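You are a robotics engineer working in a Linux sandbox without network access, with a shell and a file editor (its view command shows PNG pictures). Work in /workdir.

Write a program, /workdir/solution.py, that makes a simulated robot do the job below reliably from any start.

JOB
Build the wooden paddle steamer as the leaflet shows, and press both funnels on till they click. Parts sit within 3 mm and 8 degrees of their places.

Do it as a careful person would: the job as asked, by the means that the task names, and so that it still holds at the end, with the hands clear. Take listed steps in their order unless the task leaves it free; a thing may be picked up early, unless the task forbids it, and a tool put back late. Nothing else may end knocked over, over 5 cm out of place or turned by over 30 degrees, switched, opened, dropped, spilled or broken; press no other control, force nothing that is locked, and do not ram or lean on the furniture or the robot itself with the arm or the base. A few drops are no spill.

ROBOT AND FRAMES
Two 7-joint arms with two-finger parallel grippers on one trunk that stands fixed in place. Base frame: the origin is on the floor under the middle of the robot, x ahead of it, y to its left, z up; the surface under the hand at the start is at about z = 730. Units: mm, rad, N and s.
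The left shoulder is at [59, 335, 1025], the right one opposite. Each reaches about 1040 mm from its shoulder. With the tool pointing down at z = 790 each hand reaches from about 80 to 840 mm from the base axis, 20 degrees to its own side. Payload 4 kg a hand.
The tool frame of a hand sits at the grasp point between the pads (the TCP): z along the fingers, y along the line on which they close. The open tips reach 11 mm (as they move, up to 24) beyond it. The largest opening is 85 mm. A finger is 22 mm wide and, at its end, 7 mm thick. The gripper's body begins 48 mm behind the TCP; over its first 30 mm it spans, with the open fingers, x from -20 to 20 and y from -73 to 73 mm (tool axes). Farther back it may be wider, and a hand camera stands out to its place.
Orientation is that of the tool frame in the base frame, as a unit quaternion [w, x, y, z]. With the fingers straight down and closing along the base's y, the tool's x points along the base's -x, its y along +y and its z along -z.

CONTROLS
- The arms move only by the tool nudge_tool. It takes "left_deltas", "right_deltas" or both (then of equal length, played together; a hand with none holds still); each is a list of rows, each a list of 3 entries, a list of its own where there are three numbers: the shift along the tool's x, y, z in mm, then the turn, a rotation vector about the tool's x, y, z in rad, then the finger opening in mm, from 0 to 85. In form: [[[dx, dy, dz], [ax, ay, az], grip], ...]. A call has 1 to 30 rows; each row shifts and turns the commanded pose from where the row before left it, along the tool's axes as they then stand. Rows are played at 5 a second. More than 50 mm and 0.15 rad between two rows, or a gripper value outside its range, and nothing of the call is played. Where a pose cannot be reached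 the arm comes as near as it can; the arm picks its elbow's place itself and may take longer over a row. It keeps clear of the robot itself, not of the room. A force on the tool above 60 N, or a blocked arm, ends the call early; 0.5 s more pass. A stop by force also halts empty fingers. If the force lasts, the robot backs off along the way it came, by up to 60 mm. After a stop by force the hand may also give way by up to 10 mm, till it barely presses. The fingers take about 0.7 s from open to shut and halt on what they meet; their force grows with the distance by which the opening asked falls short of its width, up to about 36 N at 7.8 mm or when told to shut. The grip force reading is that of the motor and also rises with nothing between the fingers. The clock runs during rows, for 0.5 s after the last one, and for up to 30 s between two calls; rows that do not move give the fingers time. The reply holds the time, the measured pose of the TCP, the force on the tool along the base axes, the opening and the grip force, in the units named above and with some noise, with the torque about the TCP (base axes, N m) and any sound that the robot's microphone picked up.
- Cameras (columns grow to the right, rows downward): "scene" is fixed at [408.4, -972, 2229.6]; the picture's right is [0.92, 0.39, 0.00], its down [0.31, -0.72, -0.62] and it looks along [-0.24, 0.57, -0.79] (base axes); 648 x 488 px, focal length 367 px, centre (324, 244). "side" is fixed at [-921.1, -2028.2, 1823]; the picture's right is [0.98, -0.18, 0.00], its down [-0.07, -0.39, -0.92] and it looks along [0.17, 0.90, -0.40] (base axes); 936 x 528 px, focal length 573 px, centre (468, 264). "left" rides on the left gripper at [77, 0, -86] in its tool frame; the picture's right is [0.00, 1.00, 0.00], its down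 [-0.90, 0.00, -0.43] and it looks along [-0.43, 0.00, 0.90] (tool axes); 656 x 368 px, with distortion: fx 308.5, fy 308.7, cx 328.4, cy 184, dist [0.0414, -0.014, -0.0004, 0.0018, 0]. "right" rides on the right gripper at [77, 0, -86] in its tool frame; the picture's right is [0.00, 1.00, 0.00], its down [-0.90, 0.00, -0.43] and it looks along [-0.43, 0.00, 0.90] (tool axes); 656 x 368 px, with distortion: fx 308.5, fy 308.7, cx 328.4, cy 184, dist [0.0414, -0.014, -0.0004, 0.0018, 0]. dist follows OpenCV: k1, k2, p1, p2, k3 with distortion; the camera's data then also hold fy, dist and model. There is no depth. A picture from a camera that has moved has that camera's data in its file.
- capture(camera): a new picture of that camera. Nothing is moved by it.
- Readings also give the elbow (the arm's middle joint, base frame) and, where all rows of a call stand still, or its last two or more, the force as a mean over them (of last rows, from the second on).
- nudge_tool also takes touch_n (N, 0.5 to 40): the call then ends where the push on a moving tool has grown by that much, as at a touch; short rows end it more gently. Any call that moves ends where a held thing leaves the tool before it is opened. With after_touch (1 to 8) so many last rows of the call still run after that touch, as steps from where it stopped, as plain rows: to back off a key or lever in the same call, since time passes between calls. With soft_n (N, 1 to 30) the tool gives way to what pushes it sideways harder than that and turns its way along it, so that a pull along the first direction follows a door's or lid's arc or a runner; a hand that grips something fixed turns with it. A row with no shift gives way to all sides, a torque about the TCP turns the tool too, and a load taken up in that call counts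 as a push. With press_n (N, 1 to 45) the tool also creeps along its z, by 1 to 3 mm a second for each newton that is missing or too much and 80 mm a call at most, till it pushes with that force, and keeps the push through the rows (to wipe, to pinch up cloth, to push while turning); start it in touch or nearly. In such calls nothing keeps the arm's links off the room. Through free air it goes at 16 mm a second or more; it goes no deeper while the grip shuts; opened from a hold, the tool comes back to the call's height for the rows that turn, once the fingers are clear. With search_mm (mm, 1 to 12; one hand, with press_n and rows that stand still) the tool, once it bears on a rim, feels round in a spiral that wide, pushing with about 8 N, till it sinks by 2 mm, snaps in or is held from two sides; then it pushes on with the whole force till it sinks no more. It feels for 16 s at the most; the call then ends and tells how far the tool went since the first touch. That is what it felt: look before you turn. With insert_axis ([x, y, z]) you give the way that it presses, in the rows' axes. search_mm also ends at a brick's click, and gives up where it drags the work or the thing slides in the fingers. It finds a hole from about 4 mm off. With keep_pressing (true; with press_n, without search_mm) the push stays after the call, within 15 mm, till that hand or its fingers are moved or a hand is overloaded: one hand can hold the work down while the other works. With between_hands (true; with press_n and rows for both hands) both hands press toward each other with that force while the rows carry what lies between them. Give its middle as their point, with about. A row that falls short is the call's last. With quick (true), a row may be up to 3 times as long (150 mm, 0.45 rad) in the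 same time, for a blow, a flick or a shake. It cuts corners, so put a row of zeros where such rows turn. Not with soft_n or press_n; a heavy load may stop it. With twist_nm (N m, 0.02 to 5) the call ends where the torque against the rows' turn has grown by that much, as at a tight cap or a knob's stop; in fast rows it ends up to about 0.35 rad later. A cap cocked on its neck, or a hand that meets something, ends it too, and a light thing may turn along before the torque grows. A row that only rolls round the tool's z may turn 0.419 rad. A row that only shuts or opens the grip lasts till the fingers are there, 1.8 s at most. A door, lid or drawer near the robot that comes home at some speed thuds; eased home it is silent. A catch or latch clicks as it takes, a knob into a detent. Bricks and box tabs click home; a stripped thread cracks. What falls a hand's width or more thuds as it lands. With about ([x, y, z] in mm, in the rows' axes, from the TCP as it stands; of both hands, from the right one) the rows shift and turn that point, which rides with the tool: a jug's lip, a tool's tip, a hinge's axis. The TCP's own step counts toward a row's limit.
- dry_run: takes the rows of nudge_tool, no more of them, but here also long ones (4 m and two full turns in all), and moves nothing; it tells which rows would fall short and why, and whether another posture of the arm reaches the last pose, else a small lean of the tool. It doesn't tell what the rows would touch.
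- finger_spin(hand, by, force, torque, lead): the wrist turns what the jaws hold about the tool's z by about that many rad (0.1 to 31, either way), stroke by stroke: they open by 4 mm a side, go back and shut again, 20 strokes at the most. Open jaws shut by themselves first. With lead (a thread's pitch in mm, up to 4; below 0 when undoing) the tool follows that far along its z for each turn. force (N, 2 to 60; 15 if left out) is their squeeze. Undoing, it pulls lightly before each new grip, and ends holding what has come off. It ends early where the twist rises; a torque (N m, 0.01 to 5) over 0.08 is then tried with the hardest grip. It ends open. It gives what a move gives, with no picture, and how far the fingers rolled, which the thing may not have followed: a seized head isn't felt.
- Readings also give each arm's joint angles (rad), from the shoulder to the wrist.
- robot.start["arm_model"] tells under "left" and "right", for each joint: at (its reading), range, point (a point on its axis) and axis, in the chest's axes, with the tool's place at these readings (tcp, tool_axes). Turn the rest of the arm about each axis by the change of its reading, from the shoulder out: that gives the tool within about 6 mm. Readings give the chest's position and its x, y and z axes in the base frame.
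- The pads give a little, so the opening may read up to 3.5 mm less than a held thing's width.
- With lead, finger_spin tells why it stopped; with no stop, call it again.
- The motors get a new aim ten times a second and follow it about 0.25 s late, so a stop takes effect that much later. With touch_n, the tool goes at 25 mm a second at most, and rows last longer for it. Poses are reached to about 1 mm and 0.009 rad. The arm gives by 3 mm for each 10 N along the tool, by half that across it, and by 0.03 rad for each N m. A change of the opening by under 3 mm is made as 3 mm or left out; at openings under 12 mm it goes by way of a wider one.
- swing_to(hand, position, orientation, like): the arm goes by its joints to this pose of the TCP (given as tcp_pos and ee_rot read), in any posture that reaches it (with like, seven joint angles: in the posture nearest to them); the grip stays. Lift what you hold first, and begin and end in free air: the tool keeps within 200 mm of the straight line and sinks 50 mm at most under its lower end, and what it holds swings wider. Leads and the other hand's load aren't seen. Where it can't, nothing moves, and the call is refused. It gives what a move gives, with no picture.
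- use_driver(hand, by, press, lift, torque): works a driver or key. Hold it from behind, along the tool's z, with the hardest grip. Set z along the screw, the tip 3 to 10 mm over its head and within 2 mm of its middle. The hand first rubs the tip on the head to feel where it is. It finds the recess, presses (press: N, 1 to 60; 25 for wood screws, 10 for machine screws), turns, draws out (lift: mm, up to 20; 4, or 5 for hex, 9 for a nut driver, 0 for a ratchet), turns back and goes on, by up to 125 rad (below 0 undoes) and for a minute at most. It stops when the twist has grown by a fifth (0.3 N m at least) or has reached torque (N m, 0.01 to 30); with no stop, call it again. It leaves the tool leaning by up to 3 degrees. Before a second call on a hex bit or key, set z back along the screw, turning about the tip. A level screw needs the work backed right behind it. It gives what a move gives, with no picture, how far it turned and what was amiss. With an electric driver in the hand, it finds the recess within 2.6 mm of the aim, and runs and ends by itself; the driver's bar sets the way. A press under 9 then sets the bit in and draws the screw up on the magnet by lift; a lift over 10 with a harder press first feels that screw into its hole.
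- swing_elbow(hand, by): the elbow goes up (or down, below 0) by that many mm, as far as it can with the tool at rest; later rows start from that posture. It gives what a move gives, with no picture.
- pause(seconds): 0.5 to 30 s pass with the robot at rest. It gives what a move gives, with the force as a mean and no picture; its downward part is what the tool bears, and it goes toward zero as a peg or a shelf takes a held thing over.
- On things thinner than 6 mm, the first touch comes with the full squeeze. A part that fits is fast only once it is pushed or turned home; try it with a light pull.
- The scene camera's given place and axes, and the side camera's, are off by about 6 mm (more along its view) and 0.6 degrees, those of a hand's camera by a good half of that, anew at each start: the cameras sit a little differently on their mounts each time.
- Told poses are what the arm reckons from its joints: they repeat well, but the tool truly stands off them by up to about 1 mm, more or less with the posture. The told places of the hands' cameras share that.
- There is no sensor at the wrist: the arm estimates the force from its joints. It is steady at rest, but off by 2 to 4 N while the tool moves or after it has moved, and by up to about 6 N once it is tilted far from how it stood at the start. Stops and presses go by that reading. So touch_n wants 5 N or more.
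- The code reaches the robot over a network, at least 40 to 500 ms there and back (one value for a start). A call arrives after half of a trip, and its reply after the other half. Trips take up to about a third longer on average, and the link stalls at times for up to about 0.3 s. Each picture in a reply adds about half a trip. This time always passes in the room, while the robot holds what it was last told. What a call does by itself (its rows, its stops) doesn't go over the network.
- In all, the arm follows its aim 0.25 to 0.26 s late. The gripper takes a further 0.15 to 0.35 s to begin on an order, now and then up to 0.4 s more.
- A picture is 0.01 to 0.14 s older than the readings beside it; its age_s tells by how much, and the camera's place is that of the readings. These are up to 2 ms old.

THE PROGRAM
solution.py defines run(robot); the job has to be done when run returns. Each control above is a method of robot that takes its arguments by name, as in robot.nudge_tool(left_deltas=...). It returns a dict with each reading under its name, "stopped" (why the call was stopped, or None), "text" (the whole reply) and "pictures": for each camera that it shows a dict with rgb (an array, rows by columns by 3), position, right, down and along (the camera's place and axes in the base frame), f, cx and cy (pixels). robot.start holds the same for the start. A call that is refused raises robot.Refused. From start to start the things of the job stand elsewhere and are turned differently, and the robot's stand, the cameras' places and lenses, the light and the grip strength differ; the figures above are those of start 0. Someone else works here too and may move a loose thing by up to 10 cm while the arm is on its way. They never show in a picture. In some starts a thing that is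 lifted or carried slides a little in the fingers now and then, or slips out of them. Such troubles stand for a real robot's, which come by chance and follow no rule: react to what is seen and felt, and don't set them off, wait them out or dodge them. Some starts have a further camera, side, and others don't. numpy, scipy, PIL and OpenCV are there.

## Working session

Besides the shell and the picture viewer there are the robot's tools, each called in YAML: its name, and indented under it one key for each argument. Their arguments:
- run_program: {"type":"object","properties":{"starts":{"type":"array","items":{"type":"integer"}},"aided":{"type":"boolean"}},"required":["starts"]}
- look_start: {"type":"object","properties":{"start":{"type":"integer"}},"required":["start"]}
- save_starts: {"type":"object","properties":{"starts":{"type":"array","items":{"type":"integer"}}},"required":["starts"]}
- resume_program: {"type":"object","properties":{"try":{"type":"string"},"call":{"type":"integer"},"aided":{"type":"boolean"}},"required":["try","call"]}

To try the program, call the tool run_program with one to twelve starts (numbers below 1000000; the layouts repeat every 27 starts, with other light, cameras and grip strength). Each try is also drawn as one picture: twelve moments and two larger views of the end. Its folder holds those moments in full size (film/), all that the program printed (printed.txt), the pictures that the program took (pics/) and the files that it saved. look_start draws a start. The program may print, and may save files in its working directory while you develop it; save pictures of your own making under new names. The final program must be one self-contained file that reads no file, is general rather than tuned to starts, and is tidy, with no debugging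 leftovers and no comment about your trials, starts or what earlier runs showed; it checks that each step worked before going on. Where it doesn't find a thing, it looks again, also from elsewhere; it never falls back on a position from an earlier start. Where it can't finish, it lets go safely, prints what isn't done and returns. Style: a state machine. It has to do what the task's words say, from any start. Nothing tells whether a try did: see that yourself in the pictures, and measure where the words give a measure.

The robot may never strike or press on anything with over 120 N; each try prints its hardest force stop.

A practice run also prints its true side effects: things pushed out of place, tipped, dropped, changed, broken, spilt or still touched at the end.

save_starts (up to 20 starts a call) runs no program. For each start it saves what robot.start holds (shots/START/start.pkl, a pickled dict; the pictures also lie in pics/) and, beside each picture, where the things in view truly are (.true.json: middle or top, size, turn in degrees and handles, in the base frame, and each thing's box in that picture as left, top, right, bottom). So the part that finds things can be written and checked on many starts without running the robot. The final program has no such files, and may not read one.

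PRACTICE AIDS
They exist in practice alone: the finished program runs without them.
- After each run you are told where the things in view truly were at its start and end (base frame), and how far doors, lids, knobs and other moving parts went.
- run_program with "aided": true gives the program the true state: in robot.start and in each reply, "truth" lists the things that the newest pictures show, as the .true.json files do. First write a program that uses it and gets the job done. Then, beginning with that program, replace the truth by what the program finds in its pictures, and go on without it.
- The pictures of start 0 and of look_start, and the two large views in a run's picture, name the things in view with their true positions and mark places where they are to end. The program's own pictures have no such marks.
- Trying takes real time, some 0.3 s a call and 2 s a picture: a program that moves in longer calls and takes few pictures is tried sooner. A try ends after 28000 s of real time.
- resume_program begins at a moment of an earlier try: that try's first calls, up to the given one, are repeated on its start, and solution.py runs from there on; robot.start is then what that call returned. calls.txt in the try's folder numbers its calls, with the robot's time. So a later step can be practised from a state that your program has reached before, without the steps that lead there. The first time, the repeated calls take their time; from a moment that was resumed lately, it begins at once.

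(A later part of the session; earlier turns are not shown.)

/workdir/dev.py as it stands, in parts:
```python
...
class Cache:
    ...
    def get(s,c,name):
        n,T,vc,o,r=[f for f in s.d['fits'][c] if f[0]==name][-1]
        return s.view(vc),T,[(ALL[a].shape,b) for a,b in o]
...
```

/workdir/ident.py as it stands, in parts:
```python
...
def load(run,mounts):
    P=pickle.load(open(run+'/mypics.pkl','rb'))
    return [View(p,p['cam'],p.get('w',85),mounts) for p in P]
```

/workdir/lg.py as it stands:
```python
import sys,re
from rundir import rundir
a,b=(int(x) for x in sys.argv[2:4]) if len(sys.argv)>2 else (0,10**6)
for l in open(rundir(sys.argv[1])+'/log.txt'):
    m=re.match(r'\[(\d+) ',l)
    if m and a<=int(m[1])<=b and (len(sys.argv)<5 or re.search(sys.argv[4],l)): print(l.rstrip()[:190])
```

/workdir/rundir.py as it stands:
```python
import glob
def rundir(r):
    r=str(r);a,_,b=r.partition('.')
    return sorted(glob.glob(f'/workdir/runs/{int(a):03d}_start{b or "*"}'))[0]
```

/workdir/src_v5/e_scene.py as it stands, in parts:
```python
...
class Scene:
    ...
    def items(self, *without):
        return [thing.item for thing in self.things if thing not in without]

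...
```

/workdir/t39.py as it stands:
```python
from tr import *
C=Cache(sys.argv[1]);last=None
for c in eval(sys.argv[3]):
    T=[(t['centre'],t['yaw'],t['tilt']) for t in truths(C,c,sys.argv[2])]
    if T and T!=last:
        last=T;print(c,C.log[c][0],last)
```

```bash
cd /workdir && grep -n "likeness\|board_tint" src/*.py | cut -c1-170; python lg.py 28.7 0 300 'paddle|found|TROUBLE' | head -70; cat src/e_arm.py | sed -n 1,109p
```

```text
src/c_view.py:29:def likeness(tints, colour):
src/c_view.py:60:            arm.board_tint = np.median(tints[board], axis=0)
src/c_view.py:61:        self.tints = (tints - arm.board_tint).astype(np.float32)
src/c_view.py:150:        self.novelty = (1 - 0.5 * (paints >= 0) * likeness(self.tints, paints)).astype(np.float32)
src/c_view.py:210:    painted = np.average(likeness(view.tints[cells], colours[seen]) * view.novelty[cells], weights=weight[seen])
src/c_view.py:238:    painted = np.stack([cv2.GaussianBlur(likeness(view.tints, c) * view.novelty * free, (0, 0), blur) for c in used], -1)
src/c_view.py:297:            total += (area * seen) @ (likeness(view.tints[view.cells(view.project(apply(T, P[:150])))], colours[0]) - 0.15)
src/e_arm.py:23:        self.board_tint = np.array([-0.22, 0.25, 2.1])
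src/e_scene.py:147:            blue = ((likeness(view.tints, 0) > 0.6) & view.valid).astype(np.uint8)
src/z_dev.py:62:        KEPT["views"][v.number] = dict(arm=arm.name, mount=arm.mount, told=arm.told_mount, width=min(round(arm.width), 85), tint=arm.board_tint, pose=arm.
[7 17s]    found (630.0 -27.6 738.9|0.1 0.1 -93.7) up [-0.  0.  1.]
[30 61s]    found (866.0 -69.2 729.6|0.0 0.0 -93.6) up [-0.  0.  1.]
[30 61s]    found (769.8 -156.7 739.1|-0.1 -0.2 -90.8) up [0. 0. 1.]
[30 61s]    found (764.6 -303.1 739.4|0.1 -0.0 -81.8) up [-0.  0.  1.]
[30 61s]    found (805.2 223.9 738.2|-0.0 -0.0 -95.7) up [0. 0. 1.]
[30 61s]    found (690.3 -298.9 738.2|-0.1 0.0 -94.1) up [ 0. -0.  1.]
[30 61s] search paddle box [0.63 0.45 0.31 0.21]
[30 61s]    found (607.1 252.2 737.4|-0.1 0.0 -85.6) up [ 0. -0.  1.]
[30 61s] search paddle box [0.45 0.26 0.21 0.12]
[30 61s]    found (565.6 -310.7 737.9|0.2 -0.1 -102.3) up [-0.  0.  1.]
[30 61s]    found (625.4 -299.3 738.2|-0.0 0.0 -93.4) up [ 0. -0.  1.]
[30 61s]    found (666.5 243.3 738.1|0.0 0.0 -100.0) up [-0. -0.  1.]
[30 61s]    found (785.3 77.4 738.1|0.0 -0.1 -95.9) up [0. 0. 1.]
[30 61s]    found (737.7 258.7 738.1|0.1 -0.1 -93.7) up [-0.  0.  1.]
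[30 61s]    found (739.1 286.2 760.4|-0.0 0.1 -95.1) up [-0. -0.  1.]
[30 61s]    found (735.6 230.4 760.1|0.0 0.1 -3.0) up [-0.  0.  1.]
[43 115s] TROUBLE carry the part slipped out of the fingers (684.9 -85.9 874.5|-121.6 -116.1 -16.8)
[54 128s]    check paddle box 0.55 0.28 (-1.3 -0.2 0.1|0.0 -0.0 -0.1)
[54 128s]    check paddle box 0.55 1.0 (-0.4 -0.9 0.4|-0.0 0.0 -1.2)
[54 128s]    found (730.2 -73.0 777.8|-98.9 -82.4 45.5) up [-0.   -0.85 -0.53]
[54 128s]    seat paddle box (-280.5 -97.2 -53.9|-0.0 -0.1 7.9)
[54 128s]    seat paddle box (-280.5 18.8 -53.9|-0.0 -0.1 7.9)
[54 128s]    seat paddle box (284.7 -102.9 -52.7|0.2 0.0 -9.8)
[54 128s]    seat paddle box (284.7 13.1 -52.7|0.2 0.0 -9.8)
[71 185s]    check paddle box 0.51 0.39 (0.2 -0.6 0.2|0.0 -0.0 0.3)
[71 185s]    check paddle box 0.58 0.71 (-0.3 0.3 0.2|-0.0 0.0 0.1)
[71 185s]    found (704.7 -92.1 747.4|-9.3 7.9 -103.8) up [ 0.04 -0.18  0.98]
[71 185s]    seat paddle box (-280.1 -97.6 -53.7|0.0 -0.1 8.2)
[71 185s]    seat paddle box (-280.1 18.4 -53.7|0.0 -0.1 8.2)
[71 185s]    seat paddle box (284.5 -102.8 -52.3|0.2 0.0 -9.7)
[71 185s]    seat paddle box (284.5 13.2 -52.3|0.2 0.0 -9.7)
[88 243s]    check paddle box 0.58 0.17 (-0.3 -0.1 0.0|-0.0 0.0 -0.4)
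[88 243s]    check paddle box 0.52 1.0 (-0.4 0.1 0.5|0.1 0.0 0.2)
[88 243s]    found (716.8 -65.0 747.0|-7.2 4.3 -119.6) up [ 0.06 -0.11  0.99]
[88 243s]    seat paddle box (-279.9 -97.2 -53.4|0.1 -0.1 7.8)
[88 243s]    seat paddle box (-279.9 18.8 -53.4|0.1 -0.1 7.8)
[88 243s]    seat paddle box (284.6 -101.9 -51.5|0.4 0.1 -9.4)
[88 243s]    seat paddle box (284.6 14.1 -51.5|0.4 0.1 -9.4)
[98 292s] TROUBLE carry the part slipped out of the fingers (739.7 -32.4 847.7|-140.2 -78.7 -25.0)
[109 306s]    check paddle box 0.57 0.73 (-0.0 0.4 0.3|-0.0 -0.0 -0.4)
[109 306s]    found (733.6 -58.8 745.0|4.9 -0.8 -101.3) up [-0.05  0.06  1.  ]
[109 306s]    seat paddle box (-279.7 -101.2 -52.9|0.1 -0.1 7.7)
[109 306s]    seat paddle box (-279.7 14.8 -52.9|0.1 -0.1 7.7)
[109 306s]    seat paddle box (285.0 -103.9 -51.8|0.4 0.1 -9.2)
[109 306s]    seat paddle box (285.0 12.1 -51.8|0.4 0.1 -9.2)
[129 372s]    check paddle box 0.68 0.47 (2.0 1.7 -0.0|-0.0 0.0 -0.0)
[129 372s]    check paddle box 0.49 0.15 (0.2 -0.0 0.0|-0.0 -0.0 -1.8)
[129 372s]    found (731.4 -78.9 738.3|0.3 -0.2 -99.8) up [-0.  0.  1.]
[129 372s]    seat paddle box (-278.9 -101.4 -52.2|0.0 -0.2 8.0)
[129 372s]    seat paddle box (-278.9 14.6 -52.2|0.0 -0.2 8.0)
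[129 372s]    seat paddle box (284.2 -103.4 -49.7|0.3 -0.1 -10.8)
[129 372s]    seat paddle box (284.2 12.6 -49.7|0.3 -0.1 -10.8)
[169 465s]    check paddle box 0.46 1.0 (-1.5 -1.3 0.3|0.0 -0.0 -1.1)
[169 465s]    check paddle box 0.01 1.0 (-4.9 -2.6 0.0|-0.0 0.0 -0.3)
[169 465s] search paddle box [0.31 0.31 0.3  0.28 0.28 0.25 0.25]
[169 465s]    found (687.0 -33.9 761.3|42.2 26.5 -85.8) up [-0.69  0.15  0.71]
[169 465s]    seat paddle box (-279.2 -100.1 -52.5|-0.1 -0.0 6.6)
[169 465s]    seat paddle box (-279.2 15.9 -52.5|-0.1 -0.0 6.6)
[169 465s]    seat paddle box (1.7 -0.7 -29.6|8.5 44.2 2.7)
[169 465s]    seat paddle box (1.7 115.3 -29.6|8.5 44.2 2.7)
[188 525s]    check paddle box 0.52 0.04 (0.8 1.1 0.1|-0.0 -0.0 1.2)
[188 525s]    check paddle box 0.29 0.77 (-1.9 0.1 -2.2|-4.6 -5.1 -6.4)
[188 525s]    found (783.1 74.0 738.2|0.0 0.1 -83.7) up [-0. -0.  1.]
[188 525s]    seat paddle box (-279.5 -101.0 -52.0|0.3 0.0 8.0)
[188 525s]    seat paddle box (-279.5 15.0 -52.0|0.3 0.0 8.0)
[188 525s]    seat paddle box (-2.5 -1.8 -29.2|2.1 39.4 -1.6)
[188 525s]    seat paddle box (-2.5 114.2 -29.2|2.1 39.4 -1.6)
[282 688s] == paddle box right 8.0 w 22 lean [32, 32] [-6.26  0.   42.06] 38 27
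[287 700s]    check paddle box 0.51 1.0 (-1.3 -2.0 0.2|-0.0 0.0 0.6)
[290 705s]    check paddle box 0.51 1.0 (-0.2 -0.3 0.1|-0.0 0.0 -0.2)


# ---------------------------------------------------------------- one arm

ELBOW_UP = [0.0, 0.4, 0.0, 1.5, 0.0, 1.25, 0.0]


class Trouble(Exception):
    """A step did not work out."""


class Arm:
    """An arm with its gripper and camera, moved by poses in the base frame."""

    def __init__(self, robot, name, side):
        self.robot, self.name, self.side = robot, name, side
        start = robot.start
        self.shoulder = start["chest position"] + start["arm_model"][name]["point"][1] @ np.array(start["chest axes"])
        self.clicked = False
        self.read(start)
        self.opening = min(self.width, FULL_OPENING)
        self.told_mount = self.mount = inv(self.pose) @ camera_frame(start["pictures"][name])
        self.board_tint = np.array([-0.22, 0.25, 2.1])

    def read(self, reply):
        w, x, y, z = reply[self.name + "_ee_rot"]
        self.pose = frame(reply[self.name + "_tcp_pos"], Rotation.from_quat([x, y, z, w]).as_matrix())
        self.width = max(reply[self.name + "_grip_width"], 0.0)
        self.force = np.array(reply[self.name + "_wrist_force"])
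        self.clicked |= any(sound in str(reply.get("heard")) for sound in ("snap", "click"))
        self.holding = self.width > 4 and reply[self.name + "_grasp_force"] > 8
        self.joints = reply[self.name + "_joint angles"]
        wound = bearing(self, self.pose) - self.side * self.joints[6]
        self.spin = wound + wrapped(spin_and_lean(self.pose[:3, :3])[0] - wound)

    def look(self):
        return View(self.robot.capture(camera=self.name)["pictures"][self.name], self)

    def rows(self, poses, step, turn, slack=1.5):
        """Rows for a path, as few as keep within slack of it."""
        rows, here, skipped = [], self.pose, []
        for pose, following in zip(poses, list(poses[1:]) + [None]):
            skipped.append(pose[:3, 3] - here[:3, 3])
            if following is not None:
                distance, rotation = apart(here, following)
                off = np.linalg.norm(np.cross(skipped, unit(following[:3, 3] - here[:3, 3])), axis=1).max()
                if distance <= step and rotation <= turn and off <= slack:
                    continue
            distance, rotation = apart(here, pose)
            count = int(np.ceil(max(distance / step, rotation / turn, 1e-6)))
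            spin = rotvec(here[:3, :3].T @ pose[:3, :3]) / count
            for i in range(count):
                shift = (here[:3, :3] @ rot(i * spin)).T @ skipped[-1] / count
                rows.append([shift.tolist(), spin.tolist(), float(self.opening)])
            here, skipped = pose, []
        return rows

    def reaches(self, poses):
        """Whether a dry run finds all of a path in reach."""
        rows = self.rows(poses, 200, 0.7, slack=8)
        if len(rows) > 30:
            rows = self.rows(poses, 400, 1.2, slack=30)[:30]
        text = self.robot.dry_run(**{self.name + "_deltas": rows})["text"]
        if "fall short" in text: note("dry run:", text[:300])  #D
        return "fall short" not in text

    def play(self, rows, **options):
        """Play rows till they are done or something stops them; returns the last reply."""
        for first in range(0, len(rows), 30):
            loaded = self.holding and self.opening == 0
            reply = self.robot.nudge_tool(**{self.name + "_deltas": rows[first:first + 30]}, **options)
            self.read(reply)
            if loaded and not self.holding:
                raise Trouble("the part slipped out of the fingers")
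            if reply["stopped"]:
                break
        return reply

    def move(self, *poses, step=45.0):
        reply = self.play(self.rows(poses, step, 0.145))
        if reply["stopped"]:
            raise Trouble(f"the {self.name} arm was {reply['stopped']}")

    def swing(self, pose):
        """Go by the joints to a pose, into the posture that leaves them most room to turn."""
        x, y, z, w = Rotation.from_matrix(pose[:3, :3]).as_quat()
        self.read(self.robot.swing_to(hand=self.name, position=pose[:3, 3].tolist(), orientation=[w, x, y, z], like=ELBOW_UP))

    def rise(self, height, step=20.0):
        self.move(*[within_reach(self, shifted(self.pose, EZ * z)) for z in np.linspace(0, height, 6)[1:]], step=step)

    def feel(self, *poses, step, force):
        """Move slowly; returns whether a touch ended the move."""
        return bool(self.play(self.rows(poses, step, 0.03), touch_n=force)["stopped"])

    def stand(self, count=1, **options):
        return self.play([[[0, 0, 0], [0, 0, 0], float(self.opening)]] * count, **options)

    def open_to(self, opening):
        self.opening = float(np.clip(opening, 0, FULL_OPENING))
        self.stand()

    def push_down(self, force, count=5, **options):
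        reply = self.stand(count, press_n=force, insert_axis=(-self.pose[2, :3]).tolist(), **options)
        note("push", force, options, (reply["stopped"] or "")[32:70], self.force, round(self.pose[2, 3], 1))  #D

    def as_told(self, view, T):
        """A pose for the tool, found in the picture just taken, in terms of the arm's own readings."""
        return self.pose @ inv(view.tool) @ T
```

```bash
cd /workdir && sed -n 120,235p src/b_models.py; grep -n "def holds" -A8 src/*.py; python vw.py 28.7 "[169]" 2 1; cat t24.py | head -40
```

```text
        ray = np.insert(oblong(-1.2, 1.2, 9.45, 29.4), 1, 11.35 * side, axis=1)
        for turn in np.arange(-4, 5) * np.pi / 10:
            shape.mark(ray @ rot(EY * turn).T * (1, 1, 0.91) + 5.45 * EZ, side * EY, "white")
        sun = np.maximum(circle(6.5, 0, 6.25, 14), (-7, 2))
        shape.mark(np.insert(sun, 1, 11.45 * side, axis=1), side * EY, "yellow")
    return shape.done()


def lifeboat_shape():
    half = [(0, 11.85), (9.3, 11.1), (17.1, 9.25), (23.3, 6.85), (27.9, 4.2), (30.8, 0.3)]
    outline = mirrored([(-x, y) for x, y in half[:0:-1]] + half)
    shape = Shape(2.0).loft([at(outline * 0.952, 0), at(outline, 18)], "orange")
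    for x in (-11.05, 11.05):
        shape.mark(at(oblong(x - 1.33, x + 1.33, -10.7, 10.7), 18.65), EZ, "white")
    return shape.done()


def capstan_shape():
    shape = Shape(1.5)
    for radius, z0, z1 in ((8.95, 0, 3), (6.8, 3, 17.5), (9, 17.5, 20.4)):
        shape.turned([(radius, z0), (radius, z1)], "green")
    return shape.mark(at(circle(3, n=12), 0), -EZ, "black").done()


def staff_shape(foot, head, height):
    """A pole on a collar, with a peg under it. The origin is where the collar bears on the deck."""
    shape = Shape(2.0, grain=1.5).turned([(1.9, -14), (2.8, -12.5), (2.8, 0)], "wood", n=12)
    return shape.turned([(6.9, 0), (6.9, 18)], "wood").turned([(foot, 18), (head, height)], "wood", n=12)


def mast_shape():
    return staff_shape(3.3, 2.8, 105).turned([(8.1, 63), (8.1, 76.5)], "white").done()


def with_flag(shape):
    return shape.loft([[(-2.2, y, 44.5), (-2.2, y, 60.2), (-24, y, 52.4)] for y in (-0.9, 0.9)], "red").done()


def leaflet_shape():
    """The leaflet on its stand; the origin is the middle of its lower edge, and it leans along y."""
    face = np.array([(-211, 0, 3), (211, 0, 3), (211, 152, 266), (-211, 152, 266)], float)
    foot, normal = np.vstack([face[:2], face[1::-1] + 0.35 * (face[2] - face[1])]), unit((0, -263, 152))
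    shape = Shape(6.0, grain=3.0).loft([face, face + (0, 5, -3)], [None], edges=False)
    shape.lines += [(foot[i - 1], foot[i], normal, normal, True) for i in range(3)]
    return shape.mark(foot, normal, "white", edges=False).done()


def patch(across, width, span, heights, within=np.inf):
    """Where the pads may bear: the axis they close along, the width there and points midway between them."""
    along = np.cross(across, EZ)
    grid = product(np.arange(-span, span + 0.1, 2.0), np.arange(heights[0], heights[1] + 0.1, 1.0))
    return across, width, np.array([u * along + z * EZ for u, z in grid if np.hypot(u, z) <= within])


class Kind:
    """A sort of thing: its shape, the number of turns about z that leave it alike (0 if round),
    where it may be gripped and how deep it goes onto its pins."""

    def __init__(self, name, shape, fold, patches=(), depth=0.0):
        self.name, self.shape, self.fold, self.patches, self.depth = name, shape, fold, patches, depth
        self.turns = even_turns(fold or 24)
        self.peg = -shape.corners[:, 2].min()

    def usual(self, pose):
        """Of a lying thing's poses that look the same, always the one with the same side up."""
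        if not self.fold:
            return pose @ yawed(np.arctan2(pose[2, 1], pose[2, 0]))
        return max(pose @ self.turns, key=lambda alike: alike[2, 0] + 0.4 * alike[2, 1])

    @cached_property
    def attitudes(self):
        """The ways in which the thing can rest on a flat top, the most upright first."""
        planes, centre = ConvexHull(self.shape.corners).equations, self.shape.mass_centre
        heights = -(planes[:, :3] @ centre + planes[:, 3])
        feet = centre + heights[:, None] * planes[:, :3]
        steady = ((feet @ planes[:, :3].T + planes[:, 3]).max(1) < 0.05) & (heights < 2.6 * heights.min())
        ups = []
        for k in sorted(np.flatnonzero(steady), key=lambda k: (round(heights[k], 1), abs(planes[k, 1]))):
            up = self.usual(frame(R=levelling(-planes[k, :3])))[2, :3]
            if all(angle(up, other) > 0.7 for other in ups):
                ups.append(up)
        return [levelling(up) for up in sorted(ups, key=lambda up: -up[2])]

    @cached_property
    def slants(self):
        """Ways in which it can lean on another, evenly spread."""
        return [rot(tilt * EY) @ rot(turn * EZ) for tilt in np.arange(0.35, 3, 0.35)
                for turn in (np.arange(0, 2 * np.pi / self.fold, (2.1 if self.peg else 0.4) / np.sin(tilt)) if self.fold else [0])]


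HULL = Kind("hull", hull_shape(), 1)
BOARD = Kind("board", Shape(8.0, grain=2.0).prism(oblong(-380, 380, -162.5, 162.5), -BOARD_THICKNESS, 0, "blue").done(), 2)
LEAFLET_STAND = Kind("leaflet", leaflet_shape(), 1)
HOLDER = Kind("mast holder", Shape().prism(oblong(-52, 52, -21, 21), 0, HOLDER_HEIGHT, "wood").done(), 2)
SALOON = Kind("saloon block", saloon_shape(), 1, [patch(EY, 50, 42, (1, 29))], 62)
SUN_DECK = Kind("sun deck", plank_shape(91, 28.1, 10, "teak").done(), 1, [patch(EY, 56, 42, (1, 10))], 32)
FUNNEL = Kind("funnel", funnel_shape(), 0, [patch(EY, 26, 0, (1, 61))], 22)
WHEELHOUSE = Kind("wheelhouse", wheelhouse_shape(), 4, [patch(EY, 40, 18, (29, 31)), patch(EY, 36, 16, (1, 26))], 16)
PADDLE_BOX = Kind("paddle box", paddle_box_shape(), 2, [patch(EY, 22, 22, (2, 37), 37), patch(EX, 76, 10, (1, 10))], 9)
LIFEBOAT = Kind("lifeboat", lifeboat_shape(), 2, [patch(EY, 24, 6, (6, 18)), patch(EX, 61, 0, (8, 18))], 9)
CAPSTAN = Kind("capstan", capstan_shape(), 0, [patch(EY, 18, 0, (1, 20))], 11.5)
MAST = Kind("mast", mast_shape(), 0, [patch(EY, 16, 0, (63, 77)), patch(EY, 14, 0, (1, 18))], 14)
FLAGSTAFF = Kind("flagstaff", with_flag(staff_shape(2.2, 2, 62.2)), 1,
                 [patch(rot(EZ * a) @ EY, 14, 0, (1, 18)) for a in np.radians(np.arange(-80, 91, 10))], 14)
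FLAG = with_flag(Shape(1.0))

# The leaflet's steps 2 to 8: what goes where, in the hull's frame (x to the bow, z up from the board).
STEPS = [
    [(SALOON, (3, 0, DECK))],
    [(SUN_DECK, (3, 0, DECK + 30))],
    [(FUNNEL, (-58, 0, DECK + 40)), (FUNNEL, (-16, 0, DECK + 40))],
    [(WHEELHOUSE, (52, 0, DECK + 40))],
    [(PADDLE_BOX, (0, 58, DECK)), (PADDLE_BOX, (0, -58, DECK))],
    [(CAPSTAN, (160, 0, DECK)), (LIFEBOAT, (-125, 0, DECK))],
    [(MAST, (120, 0, DECK)), (FLAGSTAFF, (-180, 0, DECK))],
]
src/a_geom.py:199:    def holds(self, P, depth=0.0):
src/a_geom.py-200-        """Which points lie inside, by more than this depth."""
src/a_geom.py-201-        inside = np.zeros(len(P), bool)
src/a_geom.py-202-        for _, planes, _, _ in self.solids:
src/a_geom.py-203-            inside |= (P @ planes[:, :3].T + planes[:, 3] < -depth).all(1)
src/a_geom.py-204-        return inside
src/a_geom.py-205-
src/a_geom.py-206-    @cached_property
src/a_geom.py-207-    def surface(self):
"""re-run tumbled searches of aided runs offline: t24.py RUN [kind]"""
from tr import *
VERBOSE.clear()
def scene_of(C,c,name):
    f=[f for f in C.d['fits'][c] if f[0]==name][-1];B=[g for k in sorted(C.d['fits']) for g in C.d['fits'][k] if g[0]=='board'][-1]
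    sc=Scene()
    for n,T in [('board',B[1])]+f[3]:
        t=Thing(ALL[n])
        if n=='hull': sc.hull=t
        if n=='board': sc.board=t
        sc.move(t,T)
    for _ in range(2):
        for t in sc.things:
            if t.kind in KIT and t.seat is None: sc.note_seat(t);t.clicked=True
    return sc
if __name__=='__main__':
  for r in sys.argv[2:]:
    C=Cache(r);L=open(rundir(r)+'/log.txt').read().splitlines()
    for i,l in enumerate(L):
        if 'slipped out' not in l: continue
        spot=np.array([float(x) for x in re.search(r'\((\S+) (\S+) (\S+?)\|',l).groups()])
        m=next(re.match(r'\[(\d+) .*search (.*) \[(\S*)',x) for x in L[i:] if '] search' in x);c,name=int(m[1]),m[2]
        if not re.search(sys.argv[1],name): continue
        sc=scene_of(C,c,name);views=[C.view(k) for k in sorted(C.d['views']) if c-8<=k<=c];t=Thing(ALL[name]);t0=time.time()
        ok=sc.search(t,views,(frame(spot),210,210),True);C.v.clear()
        T=min(truths(C,c,name) or truths(C,c-3,name) or [dict(centre=[0,0,0],tilt=-1)],key=lambda x:np.linalg.norm(x['centre']-spot))
        print(r,c,name,'was',m[3],'now',[x for x in LOG if 'search' in x][-1].split('[')[-1][:34],'%.0fs'%(time.time()-t0),'true tilt',T['tilt'],ok and ((t.middle-T['centre']).round(),round(np.degrees(angle(EZ,t.pose[:3,2])))),flush=True)
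```

View /workdir/v/a.png

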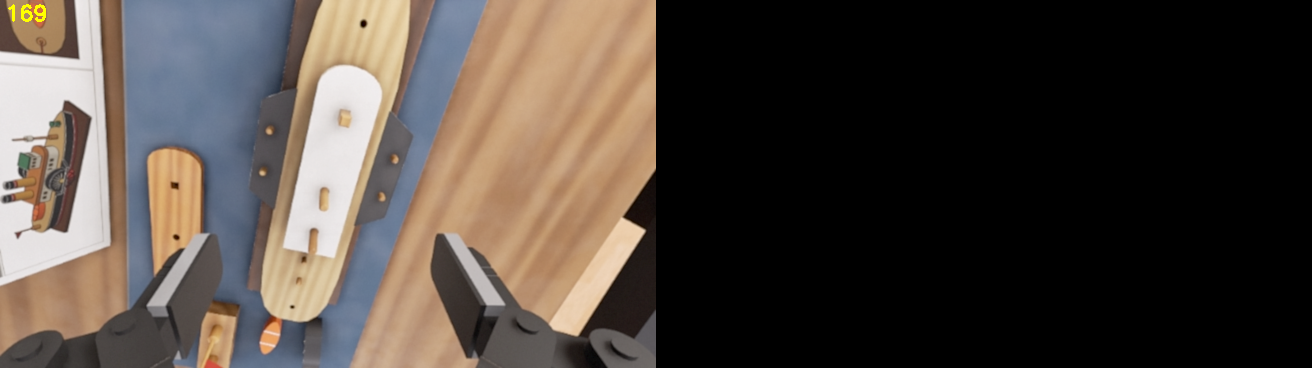

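```bash
cd /workdir && python lg.py 28.7 140 169 | grep -v "seat " | cut -c1-150 | head -40; python t39.py 28.7 'paddle box' 'range(120,200)' | cut -c1-200 | head -30; sed -n 40,75p src/b_models.py
```

```text
[140 413s] width 49.9 [ 0.1 -2.8  2.1]
[143 418s] held 0.93 (-0.1 -0.1 0.5|0.0 -0.1 0.2) 0.95 (0.1 -0.1 0.5|0.0 -0.2 0.2)
[143 418s]    check hull 0.72 0.08 (-1.3 -1.4 0.1|0.0 -0.0 0.5)
[143 418s]    off (1.0 1.7 85.4|-0.2 -0.1 -0.8)
[145 420s] held 0.96 (-0.1 -0.0 0.5|0.0 -0.1 0.2) 0.96 (-0.0 -0.0 0.6|0.0 -0.2 0.2)
[145 420s]    check hull 0.62 0.11 (0.0 -0.1 0.0|0.0 0.0 -0.3)
[145 420s]    off (-0.5 0.3 67.9|0.3 0.3 0.5)
[146 426s] insert [ 0.89 -0.09  0.2 ] [ 0.6 -2.4  6.5]
[147 428s] push 12 {}  [-1.3 -3.1 10.6] 828.4
[147 428s] left [ 0.89 -0.09  0.2 ]
[148 428s] held 0.77 (-0.1 -0.1 0.7|0.0 -0.1 0.2) 0.79 (0.0 -0.1 0.7|0.0 -0.2 0.2)
[148 428s]    check hull 0.77 0.27 (0.1 0.4 0.1|0.0 -0.1 0.1)
[148 428s]    off (0.4 -0.1 0.1|0.2 -0.3 -0.0)
[152 434s]    check hull 0.77 0.45 (0.2 -0.2 0.5|0.0 -0.1 0.0)
[152 434s]    check saloon block 0.98 0.85 (0.1 -0.2 0.0|-0.0 -0.0 -0.1)
[152 434s] == push hull (615.0 -251.0 801.7|131.5 122.9 0.0) [ 3.04 44.9   0.  ]
[156 447s]    check hull 0.92 0.23 (-0.3 0.3 -0.5|0.0 -0.1 -0.1)
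[169 465s]    check hull 0.68 0.7 (-0.1 -0.4 1.2|0.0 0.1 0.1)
[169 465s]    check wheelhouse 0.85 0.98 (-2.3 -0.1 0.7|-0.0 -0.0 0.2)
[169 465s]    check funnel 0.73 1.0 (-2.5 -2.2 -0.1|-0.0 -0.0 0.1)
[169 465s]    check funnel 0.7 1.0 (-0.9 0.0 -0.2|0.0 -0.0 -0.4)
[169 465s]    check paddle box 0.46 1.0 (-1.5 -1.3 0.3|0.0 -0.0 -1.1)
[169 465s]    check paddle box 0.01 1.0 (-4.9 -2.6 0.0|-0.0 0.0 -0.3)
[169 465s]    check capstan 0.53 1.0 (0.7 -1.2 0.2|-0.0 0.0 -0.2)
[169 465s]    check lifeboat 0.62 1.0 (-1.8 -3.0 0.0|-0.0 0.0 0.2)
[169 465s]    check sun deck 0.74 1.0 (-2.2 -1.8 0.5|0.1 -0.1 0.0)
[169 465s]    check mast holder 0.63 0.75 (-3.0 -2.0 -0.7|0.1 -0.0 0.1)
[169 465s]    check mast 0.42 0.11 (-4.7 -3.3 -0.0|0.0 0.0 0.1)
[169 465s]    check flagstaff 0.59 0.93 (-1.6 2.3 0.2|0.0 -0.1 0.5)
[169 465s] search paddle box [0.31 0.31 0.3  0.28 0.28 0.25 0.25]
[169 465s]    found (687.0 -33.9 761.3|42.2 26.5 -85.8) up [-0.69  0.15  0.71]
[169 465s] == push sun deck (826.7 186.0 767.3|146.7 98.1 28.6) [-17.21 -41.58   0.  ]
120 nudge_tool [([607.0, 252.0, 758.0], -86.0, 0), ([564.0, -311.0, 758.0], -104.0, 0)]
157 nudge_tool [([607.0, 252.0, 758.0], -86.0, 0), ([590.0, -296.0, 758.0], -104.0, 0)]
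        plate(side, 14, link((joint, 6), ((13.2, -77.5), 7)))
        plate(side, 20, link((0.6 * joint + 0.4 * np.array([13.2, -77.5]), 6), ((13.2, -77.5), 7)))
        plate(side, 8, link(((30.6, -83.5), 8), (knuckle, 8)))
        strip = oblong(side * (half + 1.3), side * (half + 6.6), tip - 36.0, tip - 2.2)
        shape.mark(np.c_[np.full(4, 11.0), strip], EX, "white")
    plate(1, 15, [(-20, -48), (20, -48), (42, -80), (38, -100), (-38, -100), (-42, -80)])
    shape.turned([(38, -98), (38, -140)], "black", n=12, edges=False)
    shape.turned([(42, -140), (46, -240), (46, -355)], "white", n=12, edges=False)
    shape.prism(oblong(-57, -30, -19, 19), -117, -78, "black", edges=False)
    shape.prism(oblong(33, 83, -48, 48), -160, -137, "white", edges=False)
    shape.done()
    in_sight = list(shape.solids)
    shape.prism(oblong(60, 100, -17, 17), -113, -80, "black", edges=False)
    shape.solids = in_sight
    return shape


def hull_shape():
    shape = Shape(3.0)
    deck = mirrored([(-200.2, 12.4), (-196.3, 22.2), (-186.5, 31.1), (-168.1, 38.3), (-137.8, 41.3), (87.2, 41.3),
                     (120, 37.3), (155.3, 27.2), (182.2, 14.3), (200.2, 2.4)])
    stripe = at(deck * (0.993, 0.968), DECK - 6)
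    shape.prism(oblong(-204.8, 204.8, -59.9, 59.9), 0, 10.3, "brown")
    shape.loft([at(deck * (0.94, 0.8), 10), stripe], "black", edges=False)
    shape.loft([stripe, at(deck, DECK)], "white", cap="deck")

    def pin(x, y, radius, height):
        profile = [(radius, DECK), (radius, DECK + height - 1.7), (radius - 1.2, DECK + height)]
        shape.turned(profile, "wood", x, y, n=12)

    for side in (-1, 1):
        sponson = np.array([(-61.7, 41.2), (61.7, 41.2), (43.4, 69.4), (-43.4, 69.4)]) * (1, side)
        shape.prism(sponson, DECK - 6, DECK, "black", edges=False).mark(at(sponson, DECK + 0.06), EZ, "black")
        for x in (-20, 20):
            pin(x, 58 * side, 3.0, 9)
    for x, radius, height in ((-139, 2.9, 9), (-111, 2.9, 9), (-58, 3.85, 62), (-16, 3.85, 62), (160, 2.9, 11.5)):
```

```bash
cd /workdir && cat > t48.py <<'E'
from tr import *
R=pickle.load(open(rundir('28.7')+'/rec.pkl','rb'))
for c in range(154,162):
    n,a,r=R[c];print(c,n,{k:(len(v) if 'deltas' in k else v) for k,v in a.items()},r.get('right_tcp_pos'),r.get('right_wrist_force'),r.get('stopped'))
E
python t48.py; python t39.py 28.7 'hull' 'range(120,200)'; python lg.py 28.7 0 900 '== push' | head -30
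```

```text
154 nudge_tool {'right_deltas': 1} [626.6, -64.6, 889.8] [1.2, -1.9, -0.7] None
155 nudge_tool {'right_deltas': 7} [615.0, -251.3, 835.5] [-0.6, -2.2, 1.9] None
156 capture {'camera': 'right'} None None None
157 nudge_tool {'right_deltas': 9, 'touch_n': 9} [614.7, -250.6, 801.1] [-0.1, -0.6, 0.2] None
158 nudge_tool {'right_deltas': 12, 'touch_n': 12} [616.1, -238.8, 801.4] [0.5, -1.9, 0.8] stopped in row 8 (right hand): the force on the tool changed by as much as was asked; the commanded pose now lies on the row's line, as far along as the tool got
159 nudge_tool {'right_deltas': 3} [615.6, -237.8, 852.4] [0.3, -0.6, -1.4] None
160 dry_run {'right_deltas': 3} None None None
161 nudge_tool {'right_deltas': 1} [615.3, -238.7, 879.4] [0.7, -1.3, 0.6] None
120 nudge_tool [([630.0, -30.0, 796.0], -94.0, 0)]
[54 128s] == push saloon block (711.3 30.2 796.7|-145.1 76.1 -14.2) [ 25.56 -37.04   0.  ]
[71 185s] == push saloon block (721.8 -187.6 789.6|117.5 136.4 0.0) [-6.66 44.5   0.  ]
[109 306s] == push saloon block (746.4 46.0 791.9|-108.8 132.7 -26.0) [ -8.81 -44.13   0.  ]
[152 434s] == push hull (615.0 -251.0 801.7|131.5 122.9 0.0) [ 3.04 44.9   0.  ]
[169 465s] == push sun deck (826.7 186.0 767.3|146.7 98.1 28.6) [-17.21 -41.58   0.  ]
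```

```bash
cd /workdir && python lg.py 24.34 0 120 '==|sun deck' | head; python lg.py 28.7 30 260 '==|sun deck|dry|TROUBLE' | grep -v seat | head -40; cat src/d_plan.py
```

```text
[30 58s] search sun deck [0.65 0.39 0.25 0.16]
[30 58s] == saloon block right 1.2 w 50 lean [16, 16] [ 3.52  0.   24.79] 66 60
[53 124s] == sun deck right 7.0 w 56 lean [48, 48] [ 8.62  0.   23.09] 72 66
[58 129s]    check sun deck 0.87 0.75 (-1.7 -1.2 0.4|-0.0 0.0 0.4)
[61 133s]    check sun deck 0.91 0.7 (0.0 -0.2 -0.2|-0.0 0.0 0.0)
[75 150s] search sun deck [0.81 0.75 0.7  0.7  0.64 0.64 0.51]
[75 150s]    seat sun deck (-98.7 125.9 -81.3|0.2 -0.0 -2.0)
[75 150s] == sun deck right 5.3 w 56 lean [32, 32] [ 6.15  0.   24.25] 72 66
[80 172s]    check sun deck 0.64 0.82 (-1.5 -0.2 -1.1|-0.0 0.1 0.0)
[83 177s]    check sun deck 0.42 0.99 (-0.0 -0.1 -0.1|-0.0 0.1 -0.0)
[30 61s] search sun deck [0.64 0.39 0.25 0.15]
[30 61s] == saloon block right 1.3 w 50 lean [16, 16] [ 3.52  0.   24.79] 66 60
[43 115s] TROUBLE carry the part slipped out of the fingers (684.9 -85.9 874.5|-121.6 -116.1 -16.8)
[54 128s]    check sun deck 0.66 1.0 (-0.3 -0.9 0.7|0.0 -0.2 0.2)
[54 128s] == push saloon block (711.3 30.2 796.7|-145.1 76.1 -14.2) [ 25.56 -37.04   0.  ]
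[71 185s]    check sun deck 0.79 1.0 (0.1 -0.2 0.1|0.1 -0.1 0.2)
[71 185s] == push saloon block (721.8 -187.6 789.6|117.5 136.4 0.0) [-6.66 44.5   0.  ]
[88 243s]    check sun deck 0.42 1.0 (-8.8 3.8 0.9|0.0 0.2 2.8)
[88 243s] == saloon block right 15.4 w 50 lean [25, 28] [-35.88  -0.    44.18] 59 60
[98 292s] TROUBLE carry the part slipped out of the fingers (739.7 -32.4 847.7|-140.2 -78.7 -25.0)
[109 306s]    check sun deck 0.74 1.0 (-2.1 2.5 -0.5|-0.0 0.0 3.0)
[109 306s] == push saloon block (746.4 46.0 791.9|-108.8 132.7 -26.0) [ -8.81 -44.13   0.  ]
[129 372s]    check sun deck 0.76 1.0 (1.8 1.6 -1.4|-0.0 -0.1 -0.3)
[129 372s] == saloon block right 5.6 w 50 lean [8, 8] [29.78  0.   38.09] 59 60
[152 434s] == push hull (615.0 -251.0 801.7|131.5 122.9 0.0) [ 3.04 44.9   0.  ]
[169 465s]    check sun deck 0.74 1.0 (-2.2 -1.8 0.5|0.1 -0.1 0.0)
[169 465s] == push sun deck (826.7 186.0 767.3|146.7 98.1 28.6) [-17.21 -41.58   0.  ]
[188 525s] search sun deck [0.82 0.74 0.7  0.7  0.63 0.63 0.49]
[188 525s] == sun deck left 3.6 w 56 lean [24, 24] [-4.72  0.   24.18] 72 66
[193 545s]    check sun deck 0.93 0.91 (0.2 -0.2 -0.8|0.0 0.0 -0.0)
[196 550s]    check sun deck 0.91 0.8 (-0.0 -0.3 -0.6|0.0 0.0 -0.0)
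[209 572s]    check sun deck 0.55 0.96 (-0.2 0.2 -0.2|0.0 0.0 -0.1)
[209 572s] == funnel left 0.9 w 26 lean [16, 16] [ 4.31  0.   52.75] 42 36
[239 619s] == funnel right 0.5 w 26 lean [0, 0] [ 0.    0.   50.63] 42 36


# ---------------------------------------------------------------- reach, room and grips

WRIST_TO_TCP = 309.5
STRETCH = 729.0
SPIN_RANGE = np.radians(150)
EASY_REACH = np.array([550, 0, TABLE])
FINGERS_DOWN = np.diag([1.0, -1.0, -1.0])
LIFT_OFF = 16.0
HOVER = 7.0
RETREAT = 25.0


def attitude(spin, lean=(0, 0, 0)):
    """Tool axes: fingers down with the camera toward the bearing spin, then leant by a rotation vector."""
    return rot(lean) @ rot(EZ * spin) @ FINGERS_DOWN


def spin_and_lean(R):
    lean = unit(np.cross(-EZ, R[:, 2])) * angle(-EZ, R[:, 2])
    return yaw_of(rot(-lean) @ R), lean


def bearing(arm, T):
    """Of the wrist, seen from the shoulder."""
    x, y, _ = T[:3, 3] - WRIST_TO_TCP * T[:3, 2] - arm.shoulder
    return np.arctan2(y, x)


def spin_of(arm, T):
    """The spin at a pose, counted the way that the arm's last joint can turn to it."""
    return bearing(arm, T) + wrapped(spin_and_lean(T[:3, :3])[0] - bearing(arm, T))


def strain(arm, poses, rise):
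    """A price for working at each of these poses and up to rise above it; infinite where out of reach."""
    fingers = poses[:, :3, 2]
    wrist = poses[:, :3, 3] - WRIST_TO_TCP * fingers - arm.shoulder
    stretch = np.maximum(np.linalg.norm(wrist, axis=1), np.linalg.norm(wrist + rise * EZ, axis=1))
    outward = unit(wrist * (1, 1, 0))
    sides = poses[:, :3, 0] - fingers * poses[:, 2:3, 0] / (poses[:, 2:3, 2] - 1)
    spin = abs(wrapped(np.arctan2(sides[:, 1], sides[:, 0]) - np.arctan2(wrist[:, 1], wrist[:, 0])))
    kink = np.arccos(np.clip((stretch ** 2 + 314.4 ** 2 - 420.8 ** 2) / (2 * stretch * 314.4), -1, 1))
    dip = kink - np.arcsin(np.clip(wrist[:, 2] / stretch, -1, 1))
    forearm = outward * np.cos(dip)[:, None] - EZ * np.sin(dip)[:, None]
    bend = np.arccos(np.clip((forearm * fingers).sum(1), -1, 1))
    price = (np.maximum(stretch - 705, 0) / 18) ** 2 + np.maximum(spin - 1.7, 0) + 4 * np.maximum(0.6 - bend, 0)
    lean = np.arccos(np.clip(-fingers[:, 2], -1, 1))
    price += (np.maximum(lean - 0.85, 0) / 0.3) ** 2
    return np.where((stretch < STRETCH) & (spin < SPIN_RANGE) & (bend > 0.25) & (bend < 1.95) & (lean < 1.45), price, np.inf)


def within_reach(arm, T):
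    """The pose, with the hand leant about its TCP as far as the arm's length demands."""
    ray = T[:3, 3] - arm.shoulder
    far = np.linalg.norm(ray)
    most = np.arccos(np.clip((far ** 2 + WRIST_TO_TCP ** 2 - STRETCH ** 2) / (2 * far * WRIST_TO_TCP), -1, 1))
    excess = max(angle(T[:3, 2], ray) - most, 0)
    return twisted(T, np.r_[0, 0, 0, excess * unit(np.cross(T[:3, 2], ray))])


class Terrain:
    """The height of all that stands on a square of the table, grown sideways by some margins."""

    def __init__(self, things, middle, half, cell, margins):
        self.corner, self.cell, self.count = np.asarray(middle[:2]) - half, cell, int(2 * half / cell)
        self.margins = np.array(margins, np.float32)
        height = np.full((self.count, self.count), TABLE, np.float32)
        for shape, pose in things:
            P = apply(pose, shape.surface)
            P = P[(abs(P[:, :2] - middle[:2]) < half).all(1)]
            np.maximum.at(height, self.cells(P), P[:, 2])
        height = cv2.morphologyEx(height, cv2.MORPH_CLOSE, np.ones((3, 3)))
        sizes = [2 * round(margin / cell) + 1 for margin in margins]
        self.layers = np.dstack([cv2.dilate(height, cv2.getStructuringElement(cv2.MORPH_ELLIPSE, (n, n))) for n in sizes])

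    def cells(self, P):
        return tuple(np.clip((P[..., i] - self.corner[i]) / self.cell, 0, self.count - 1).astype(int) for i in (0, 1))

    def gaps(self, P):
        """How high the points stand over the terrain, for each margin."""
        return P[..., 2:] - self.layers[self.cells(P)]

    def room(self, P):
        """How many of the margins a cloud of points keeps; its lowest points may come close to the ground."""
        slack = 1.2 + 0.25 * (P[..., 2:] - P[..., 2:].min(-2, keepdims=True))
        return (self.gaps(P) >= np.minimum(self.margins, slack)).all(-2).sum(-1)


def underside(P, cell=2.5):
    """The lowest of the points over each small square."""
    P = P[np.argsort(P[:, 2])]
    key = np.round(P[:, :2] / cell).astype(int) @ (1, 4096)
    return P[np.unique(key, return_index=True)[1]]


def settled(shape, pose, terrain):
    """The pose that a shape takes when it is let down onto the terrain and tips till it rests."""
    for _ in range(4):
        P, centre = underside(apply(pose, shape.surface), 4.0), apply(pose, shape.mass_centre)
        x, y, _ = (P - centre).T
        rise, *tip = linprog((1, 0, 0), -np.c_[np.ones(len(P)), y, -x], terrain.gaps(P)[:, 0],
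                             bounds=[(None, None), (-0.15, 0.15), (-0.15, 0.15)]).x
        pose = twisted(pose, np.r_[0, 0, rise, tip, 0], centre)
    return pose


def route(arm, start, goal, terrain, body, margin):
    """Poses from start to goal that keep the points of body (tool frame) over the terrain and stay low."""
    (spin, lean), (_, lean_to) = spin_and_lean(start[:3, :3]), spin_and_lean(goal[:3, :3])
    spin = arm.spin + wrapped(spin - arm.spin) if start is arm.pose else spin_of(arm, start)
    turn = spin_of(arm, goal) - spin
    way = goal[:3, 3] - start[:3, 3]
    count = 2 + int(max(np.linalg.norm(way) / 15, abs(turn) / 0.1, np.linalg.norm(lean_to - lean) / 0.06))
    line = [frame(start[:3, 3] + t * way, attitude(spin + t * turn, lean + t * (lean_to - lean)))
            for t in np.linspace(0, 1, count)]
    level = np.array([T[2, 3] for T in line])

    def raised(T, height):
        return within_reach(arm, shifted(T, EZ * (height - T[2, 3])))

    for _ in range(3):
        level = level + [max(0, margin - terrain.gaps(apply(raised(T, z), body)).min()) for T, z in zip(line, level)]
        level = np.minimum(np.maximum.accumulate(level), np.maximum.accumulate(level[::-1])[::-1])
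    level = np.max([level, np.r_[level[1:], 0], np.r_[0, level[:-1]]], axis=0)
    up = [raised(start, z) for z in np.arange(start[2, 3], level[0], 20)[1:]]
    down = [raised(goal, z) for z in np.arange(goal[2, 3], level[-1], 20)[::-1]]
    return up + [raised(T, z) for T, z in zip(line, level)] + down


def up_of(pose):
    """The vertical in a thing's own frame, rounded."""
    return (0, 0, 1) if pose[2, 2] > UPRIGHT else tuple(pose[2, :3].round(2))


class Grip:
    """One way to hold a part: the tool's pose in the part's frame, the width held and a price."""

    def __init__(self, tool, width, price):
        self.tool, self.width, self.price = tool, width, price
        corners = product((-PAD_WIDTH / 2, PAD_WIDTH / 2), (-width / 2 - 4, width / 2 + 4), [tip_reach(width)], [1])
        self.tips, self.undersides = np.array(list(corners)) @ tool.T, {}

    def hand(self, opening, up):
        """The points of the hand that may meet something, in the part's frame, whose axis up is vertical."""
        if (opening, up) not in self.undersides:
            points = underside(apply(frame(R=levelling(up)) @ self.tool, hand_shape(opening).surface))
            self.undersides[opening, up] = (points @ levelling(up)).astype(np.float32)
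        return self.undersides[opening, up]


@lru_cache(maxsize=None)
def grips(kind, up):
    """Ways to hold a part that rests with this axis up, so that the pads bear well on it
    and the rest of the hand keeps off it."""
    found, upright = [], up[2] == 1
    body = kind.shape.surface[::1 + len(kind.shape.surface) // 1500]
    pitches = np.radians(np.arange(-48, 49, 8) if upright else np.arange(-64, 65, 8))
    for (across, width, points), side, pitch in product(kind.patches, (1, -1), pitches):
        if abs(across @ up) > (0.1 if len(kind.patches) > 2 else 0.6) or side < 0 and upright and kind.fold != 1:
            continue
        along = unit(np.cross(across, up))
        rise = np.cross(along, across)
        fingers = rot(side * across * pitch) @ -rise
        R = np.column_stack([np.cross(side * across, fingers), side * across, fingers])
        spans, heights = points @ along, points @ rise
        ground = 0 if upright else (body[abs(body @ along - spans.mean()) < np.ptp(spans) / 2 + 10] @ rise).min()
        ground += 1.8 + (width / 2 + 7) * abs(across @ up)
        offsets = np.linspace(spans.min(), spans.max(), 7)
        if np.ptp(spans) <= 12:
            offsets = spans.mean() - np.unique([0, 7 * (not upright) * fingers @ along])
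        levels = np.maximum(heights.max() - np.array([34, 27, 21, 17, 13, 10]), max(heights.min() - 10, ground))
        for offset, level in product(offsets, np.unique(levels)):
            tip = (offset + 8 * fingers @ along) * along + (level + 11 * abs(np.sin(pitch))) * rise
            local = (points - tip) @ R
            inset = np.min([PAD_WIDTH / 2 - abs(local[:, 0]), -local[:, 2], PAD_LENGTH + local[:, 2]], axis=0)
            borne = points[inset >= 0]
            tool = frame(tip - tip_reach(width) * fingers, R)
            if len(borne) < 6 or hand_shape(width).holds(apply(inv(tool), body), 1.0).any():
                continue
            spread, overlap = np.sqrt(borne.var(0).sum()), heights.max() - level
            off_centre = abs((borne.mean(0) - kind.shape.mass_centre) @ along)
            price = (pitch / 0.5) ** 2 + (6 / spread) ** 2 + (off_centre / 16) ** 2 + (5 / overlap) ** 2
            found.append(Grip(tool, width, price + (3 / (inset.max() + 0.1)) ** 2))
    return found


ROOM_MARGINS = (1.5, 3, 5, 8)
ROOM_PRICES = np.array([np.inf, 5, 1.8, 0.6, 0])


class Site:
    """Where a part is taken or put down: poses of it that differ by turns about the vertical, and what stands round.
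    gaps are the openings to choose from, on each side of the part, with their prices.
    failed lists the arms and tool poses with which something has gone wrong."""

    def __init__(self, kind, poses, around, gaps, failed):
        self.poses, self.gaps, self.failed, self.up = np.array(poses), gaps, failed, up_of(poses[0])
        shape, middle = kind.shape, apply(poses[0], kind.shape.middle)
        self.terrain = Terrain(around, middle, 340, 1.0, ROOM_MARGINS)
        self.sunk = max(0, -self.terrain.gaps(apply(poses[0], shape.surface))[:, 0].min())
        gap = self.terrain.gaps(apply(poses[0], shape.corners[shape.corners[:, 2] >= 0]))[:, 0].min()
        self.snug = np.array([shifted(pose, -EZ * gap * (abs(gap) < 3)) for pose in poses])
        self.own = Terrain([(shape, shifted(self.snug[0], 200 * EZ))], middle, 150, 1.0, (1,))
        self.own.layers -= 200

    def strains(self, arms, grip):
        """Each arm's price for a grip at each pose, as far as reach and the finger tips go."""
        clear = (self.terrain.gaps(grip.tips @ self.snug[:, :3].transpose(0, 2, 1))[..., 0] > 1).all(1)
        if not clear.any():
            return np.full((len(arms), len(clear)), np.inf)
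        tools = self.snug @ grip.tool
        prices = np.where(clear, [strain(arm, tools, self.sunk + LIFT_OFF) for arm in arms], np.inf)
        for arm, T in self.failed:
            near = np.linalg.norm(tools[:, :3, 3] - T[:3, 3], axis=1) < 30
            prices[arms.index(arm)] += 3 * (near & ((tools[:, :3, :3] * T[:3, :3]).sum((1, 2)) > 2.95))
        return prices

    def prices(self, grip, strains, retreat=0.0):
        """The same with a price for the room that the whole hand has, and the best opening at each pose.
        The hand comes and goes straight up and down, after drawing back along its fingers by retreat."""
        rooms = np.full((len(self.gaps), len(self.poses)), np.inf)
        openings = np.minimum(grip.width + 2 * np.array(list(self.gaps)), FULL_OPENING).round().astype(int)

        def room(terrain, opening, k, back=0.0):
            R, p = self.snug[k, :3, :3].astype(np.float32), self.snug[k, None, :3, 3].astype(np.float32)
            return terrain.room((grip.hand(opening, self.up) - np.float32(back * grip.tool[:3, 2])) @ R.transpose(0, 2, 1) + p)

        k = np.flatnonzero(np.isfinite(strains).any(0))
        shut = room(self.terrain, grip.width, k)
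        k, shut = k[shut > 0], shut[shut > 0]
        for i, (opening, extra) in enumerate(zip(openings, self.gaps.values())):
            if len(k) and room(self.own, opening, [0], retreat)[0]:
                rooms[i, k] = ROOM_PRICES[np.minimum(shut, room(self.terrain, opening, k))] + extra
        return strains + rooms.min(0), openings[rooms.argmin(0)]


TAKING, PUTTING = {8: 0, 4.5: 0.8}, {5: 0, 2.5: 0.5}


class Plan:
    """Which arm moves a part from start to goal, with which grip and which openings at the two ends."""

    def __init__(self, price, arm, grip, start, opening, lift, goal, release):
        self.price, self.arm, self.grip = price, arm, grip
        self.start, self.opening, self.lift = start, opening, lift
        self.goal, self.release = goal, release


def plans(arms, kind, source, target, limit):
    """For each arm and each pose at the source, the best way to the target at a price under limit; the best first."""
    found = {}
    for grip in sorted((grip for up in {source.up, target.up} for grip in grips(kind, up)), key=lambda grip: grip.price):
        bound = min([limit] + [plan.price + 1 for plan in found.values()])
        if grip.price > bound:
            break
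        taking, putting = source.strains(arms, grip), target.strains(arms, grip)
        if grip.price + (taking.min(1) + putting.min(1)).min() >= bound:
            continue
        taking, openings = source.prices(grip, taking)
        if grip.price + (taking.min(1) + putting.min(1)).min() >= bound:
            continue
        putting, releases = target.prices(grip, putting, RETREAT)
        bearings = [np.arctan2(*(site.poses @ grip.tool)[:, 1::-1, 1].T) for site in (source, target)]
        totals = grip.price + taking[..., None] + putting[:, None] + 0.3 * abs(wrapped(bearings[0][:, None] - bearings[1]))
        for a, i in zip(*np.nonzero((totals < limit).any(2))):
            j = totals[a, i].argmin()
            if (a, i) not in found or totals[a, i, j] < found[a, i].price:
                found[a, i] = Plan(totals[a, i, j], arms[a], grip, source.poses[i], openings[i], source.sunk + LIFT_OFF,
                                   target.poses[j], releases[j])
    return sorted(found.values(), key=lambda plan: plan.price)
```

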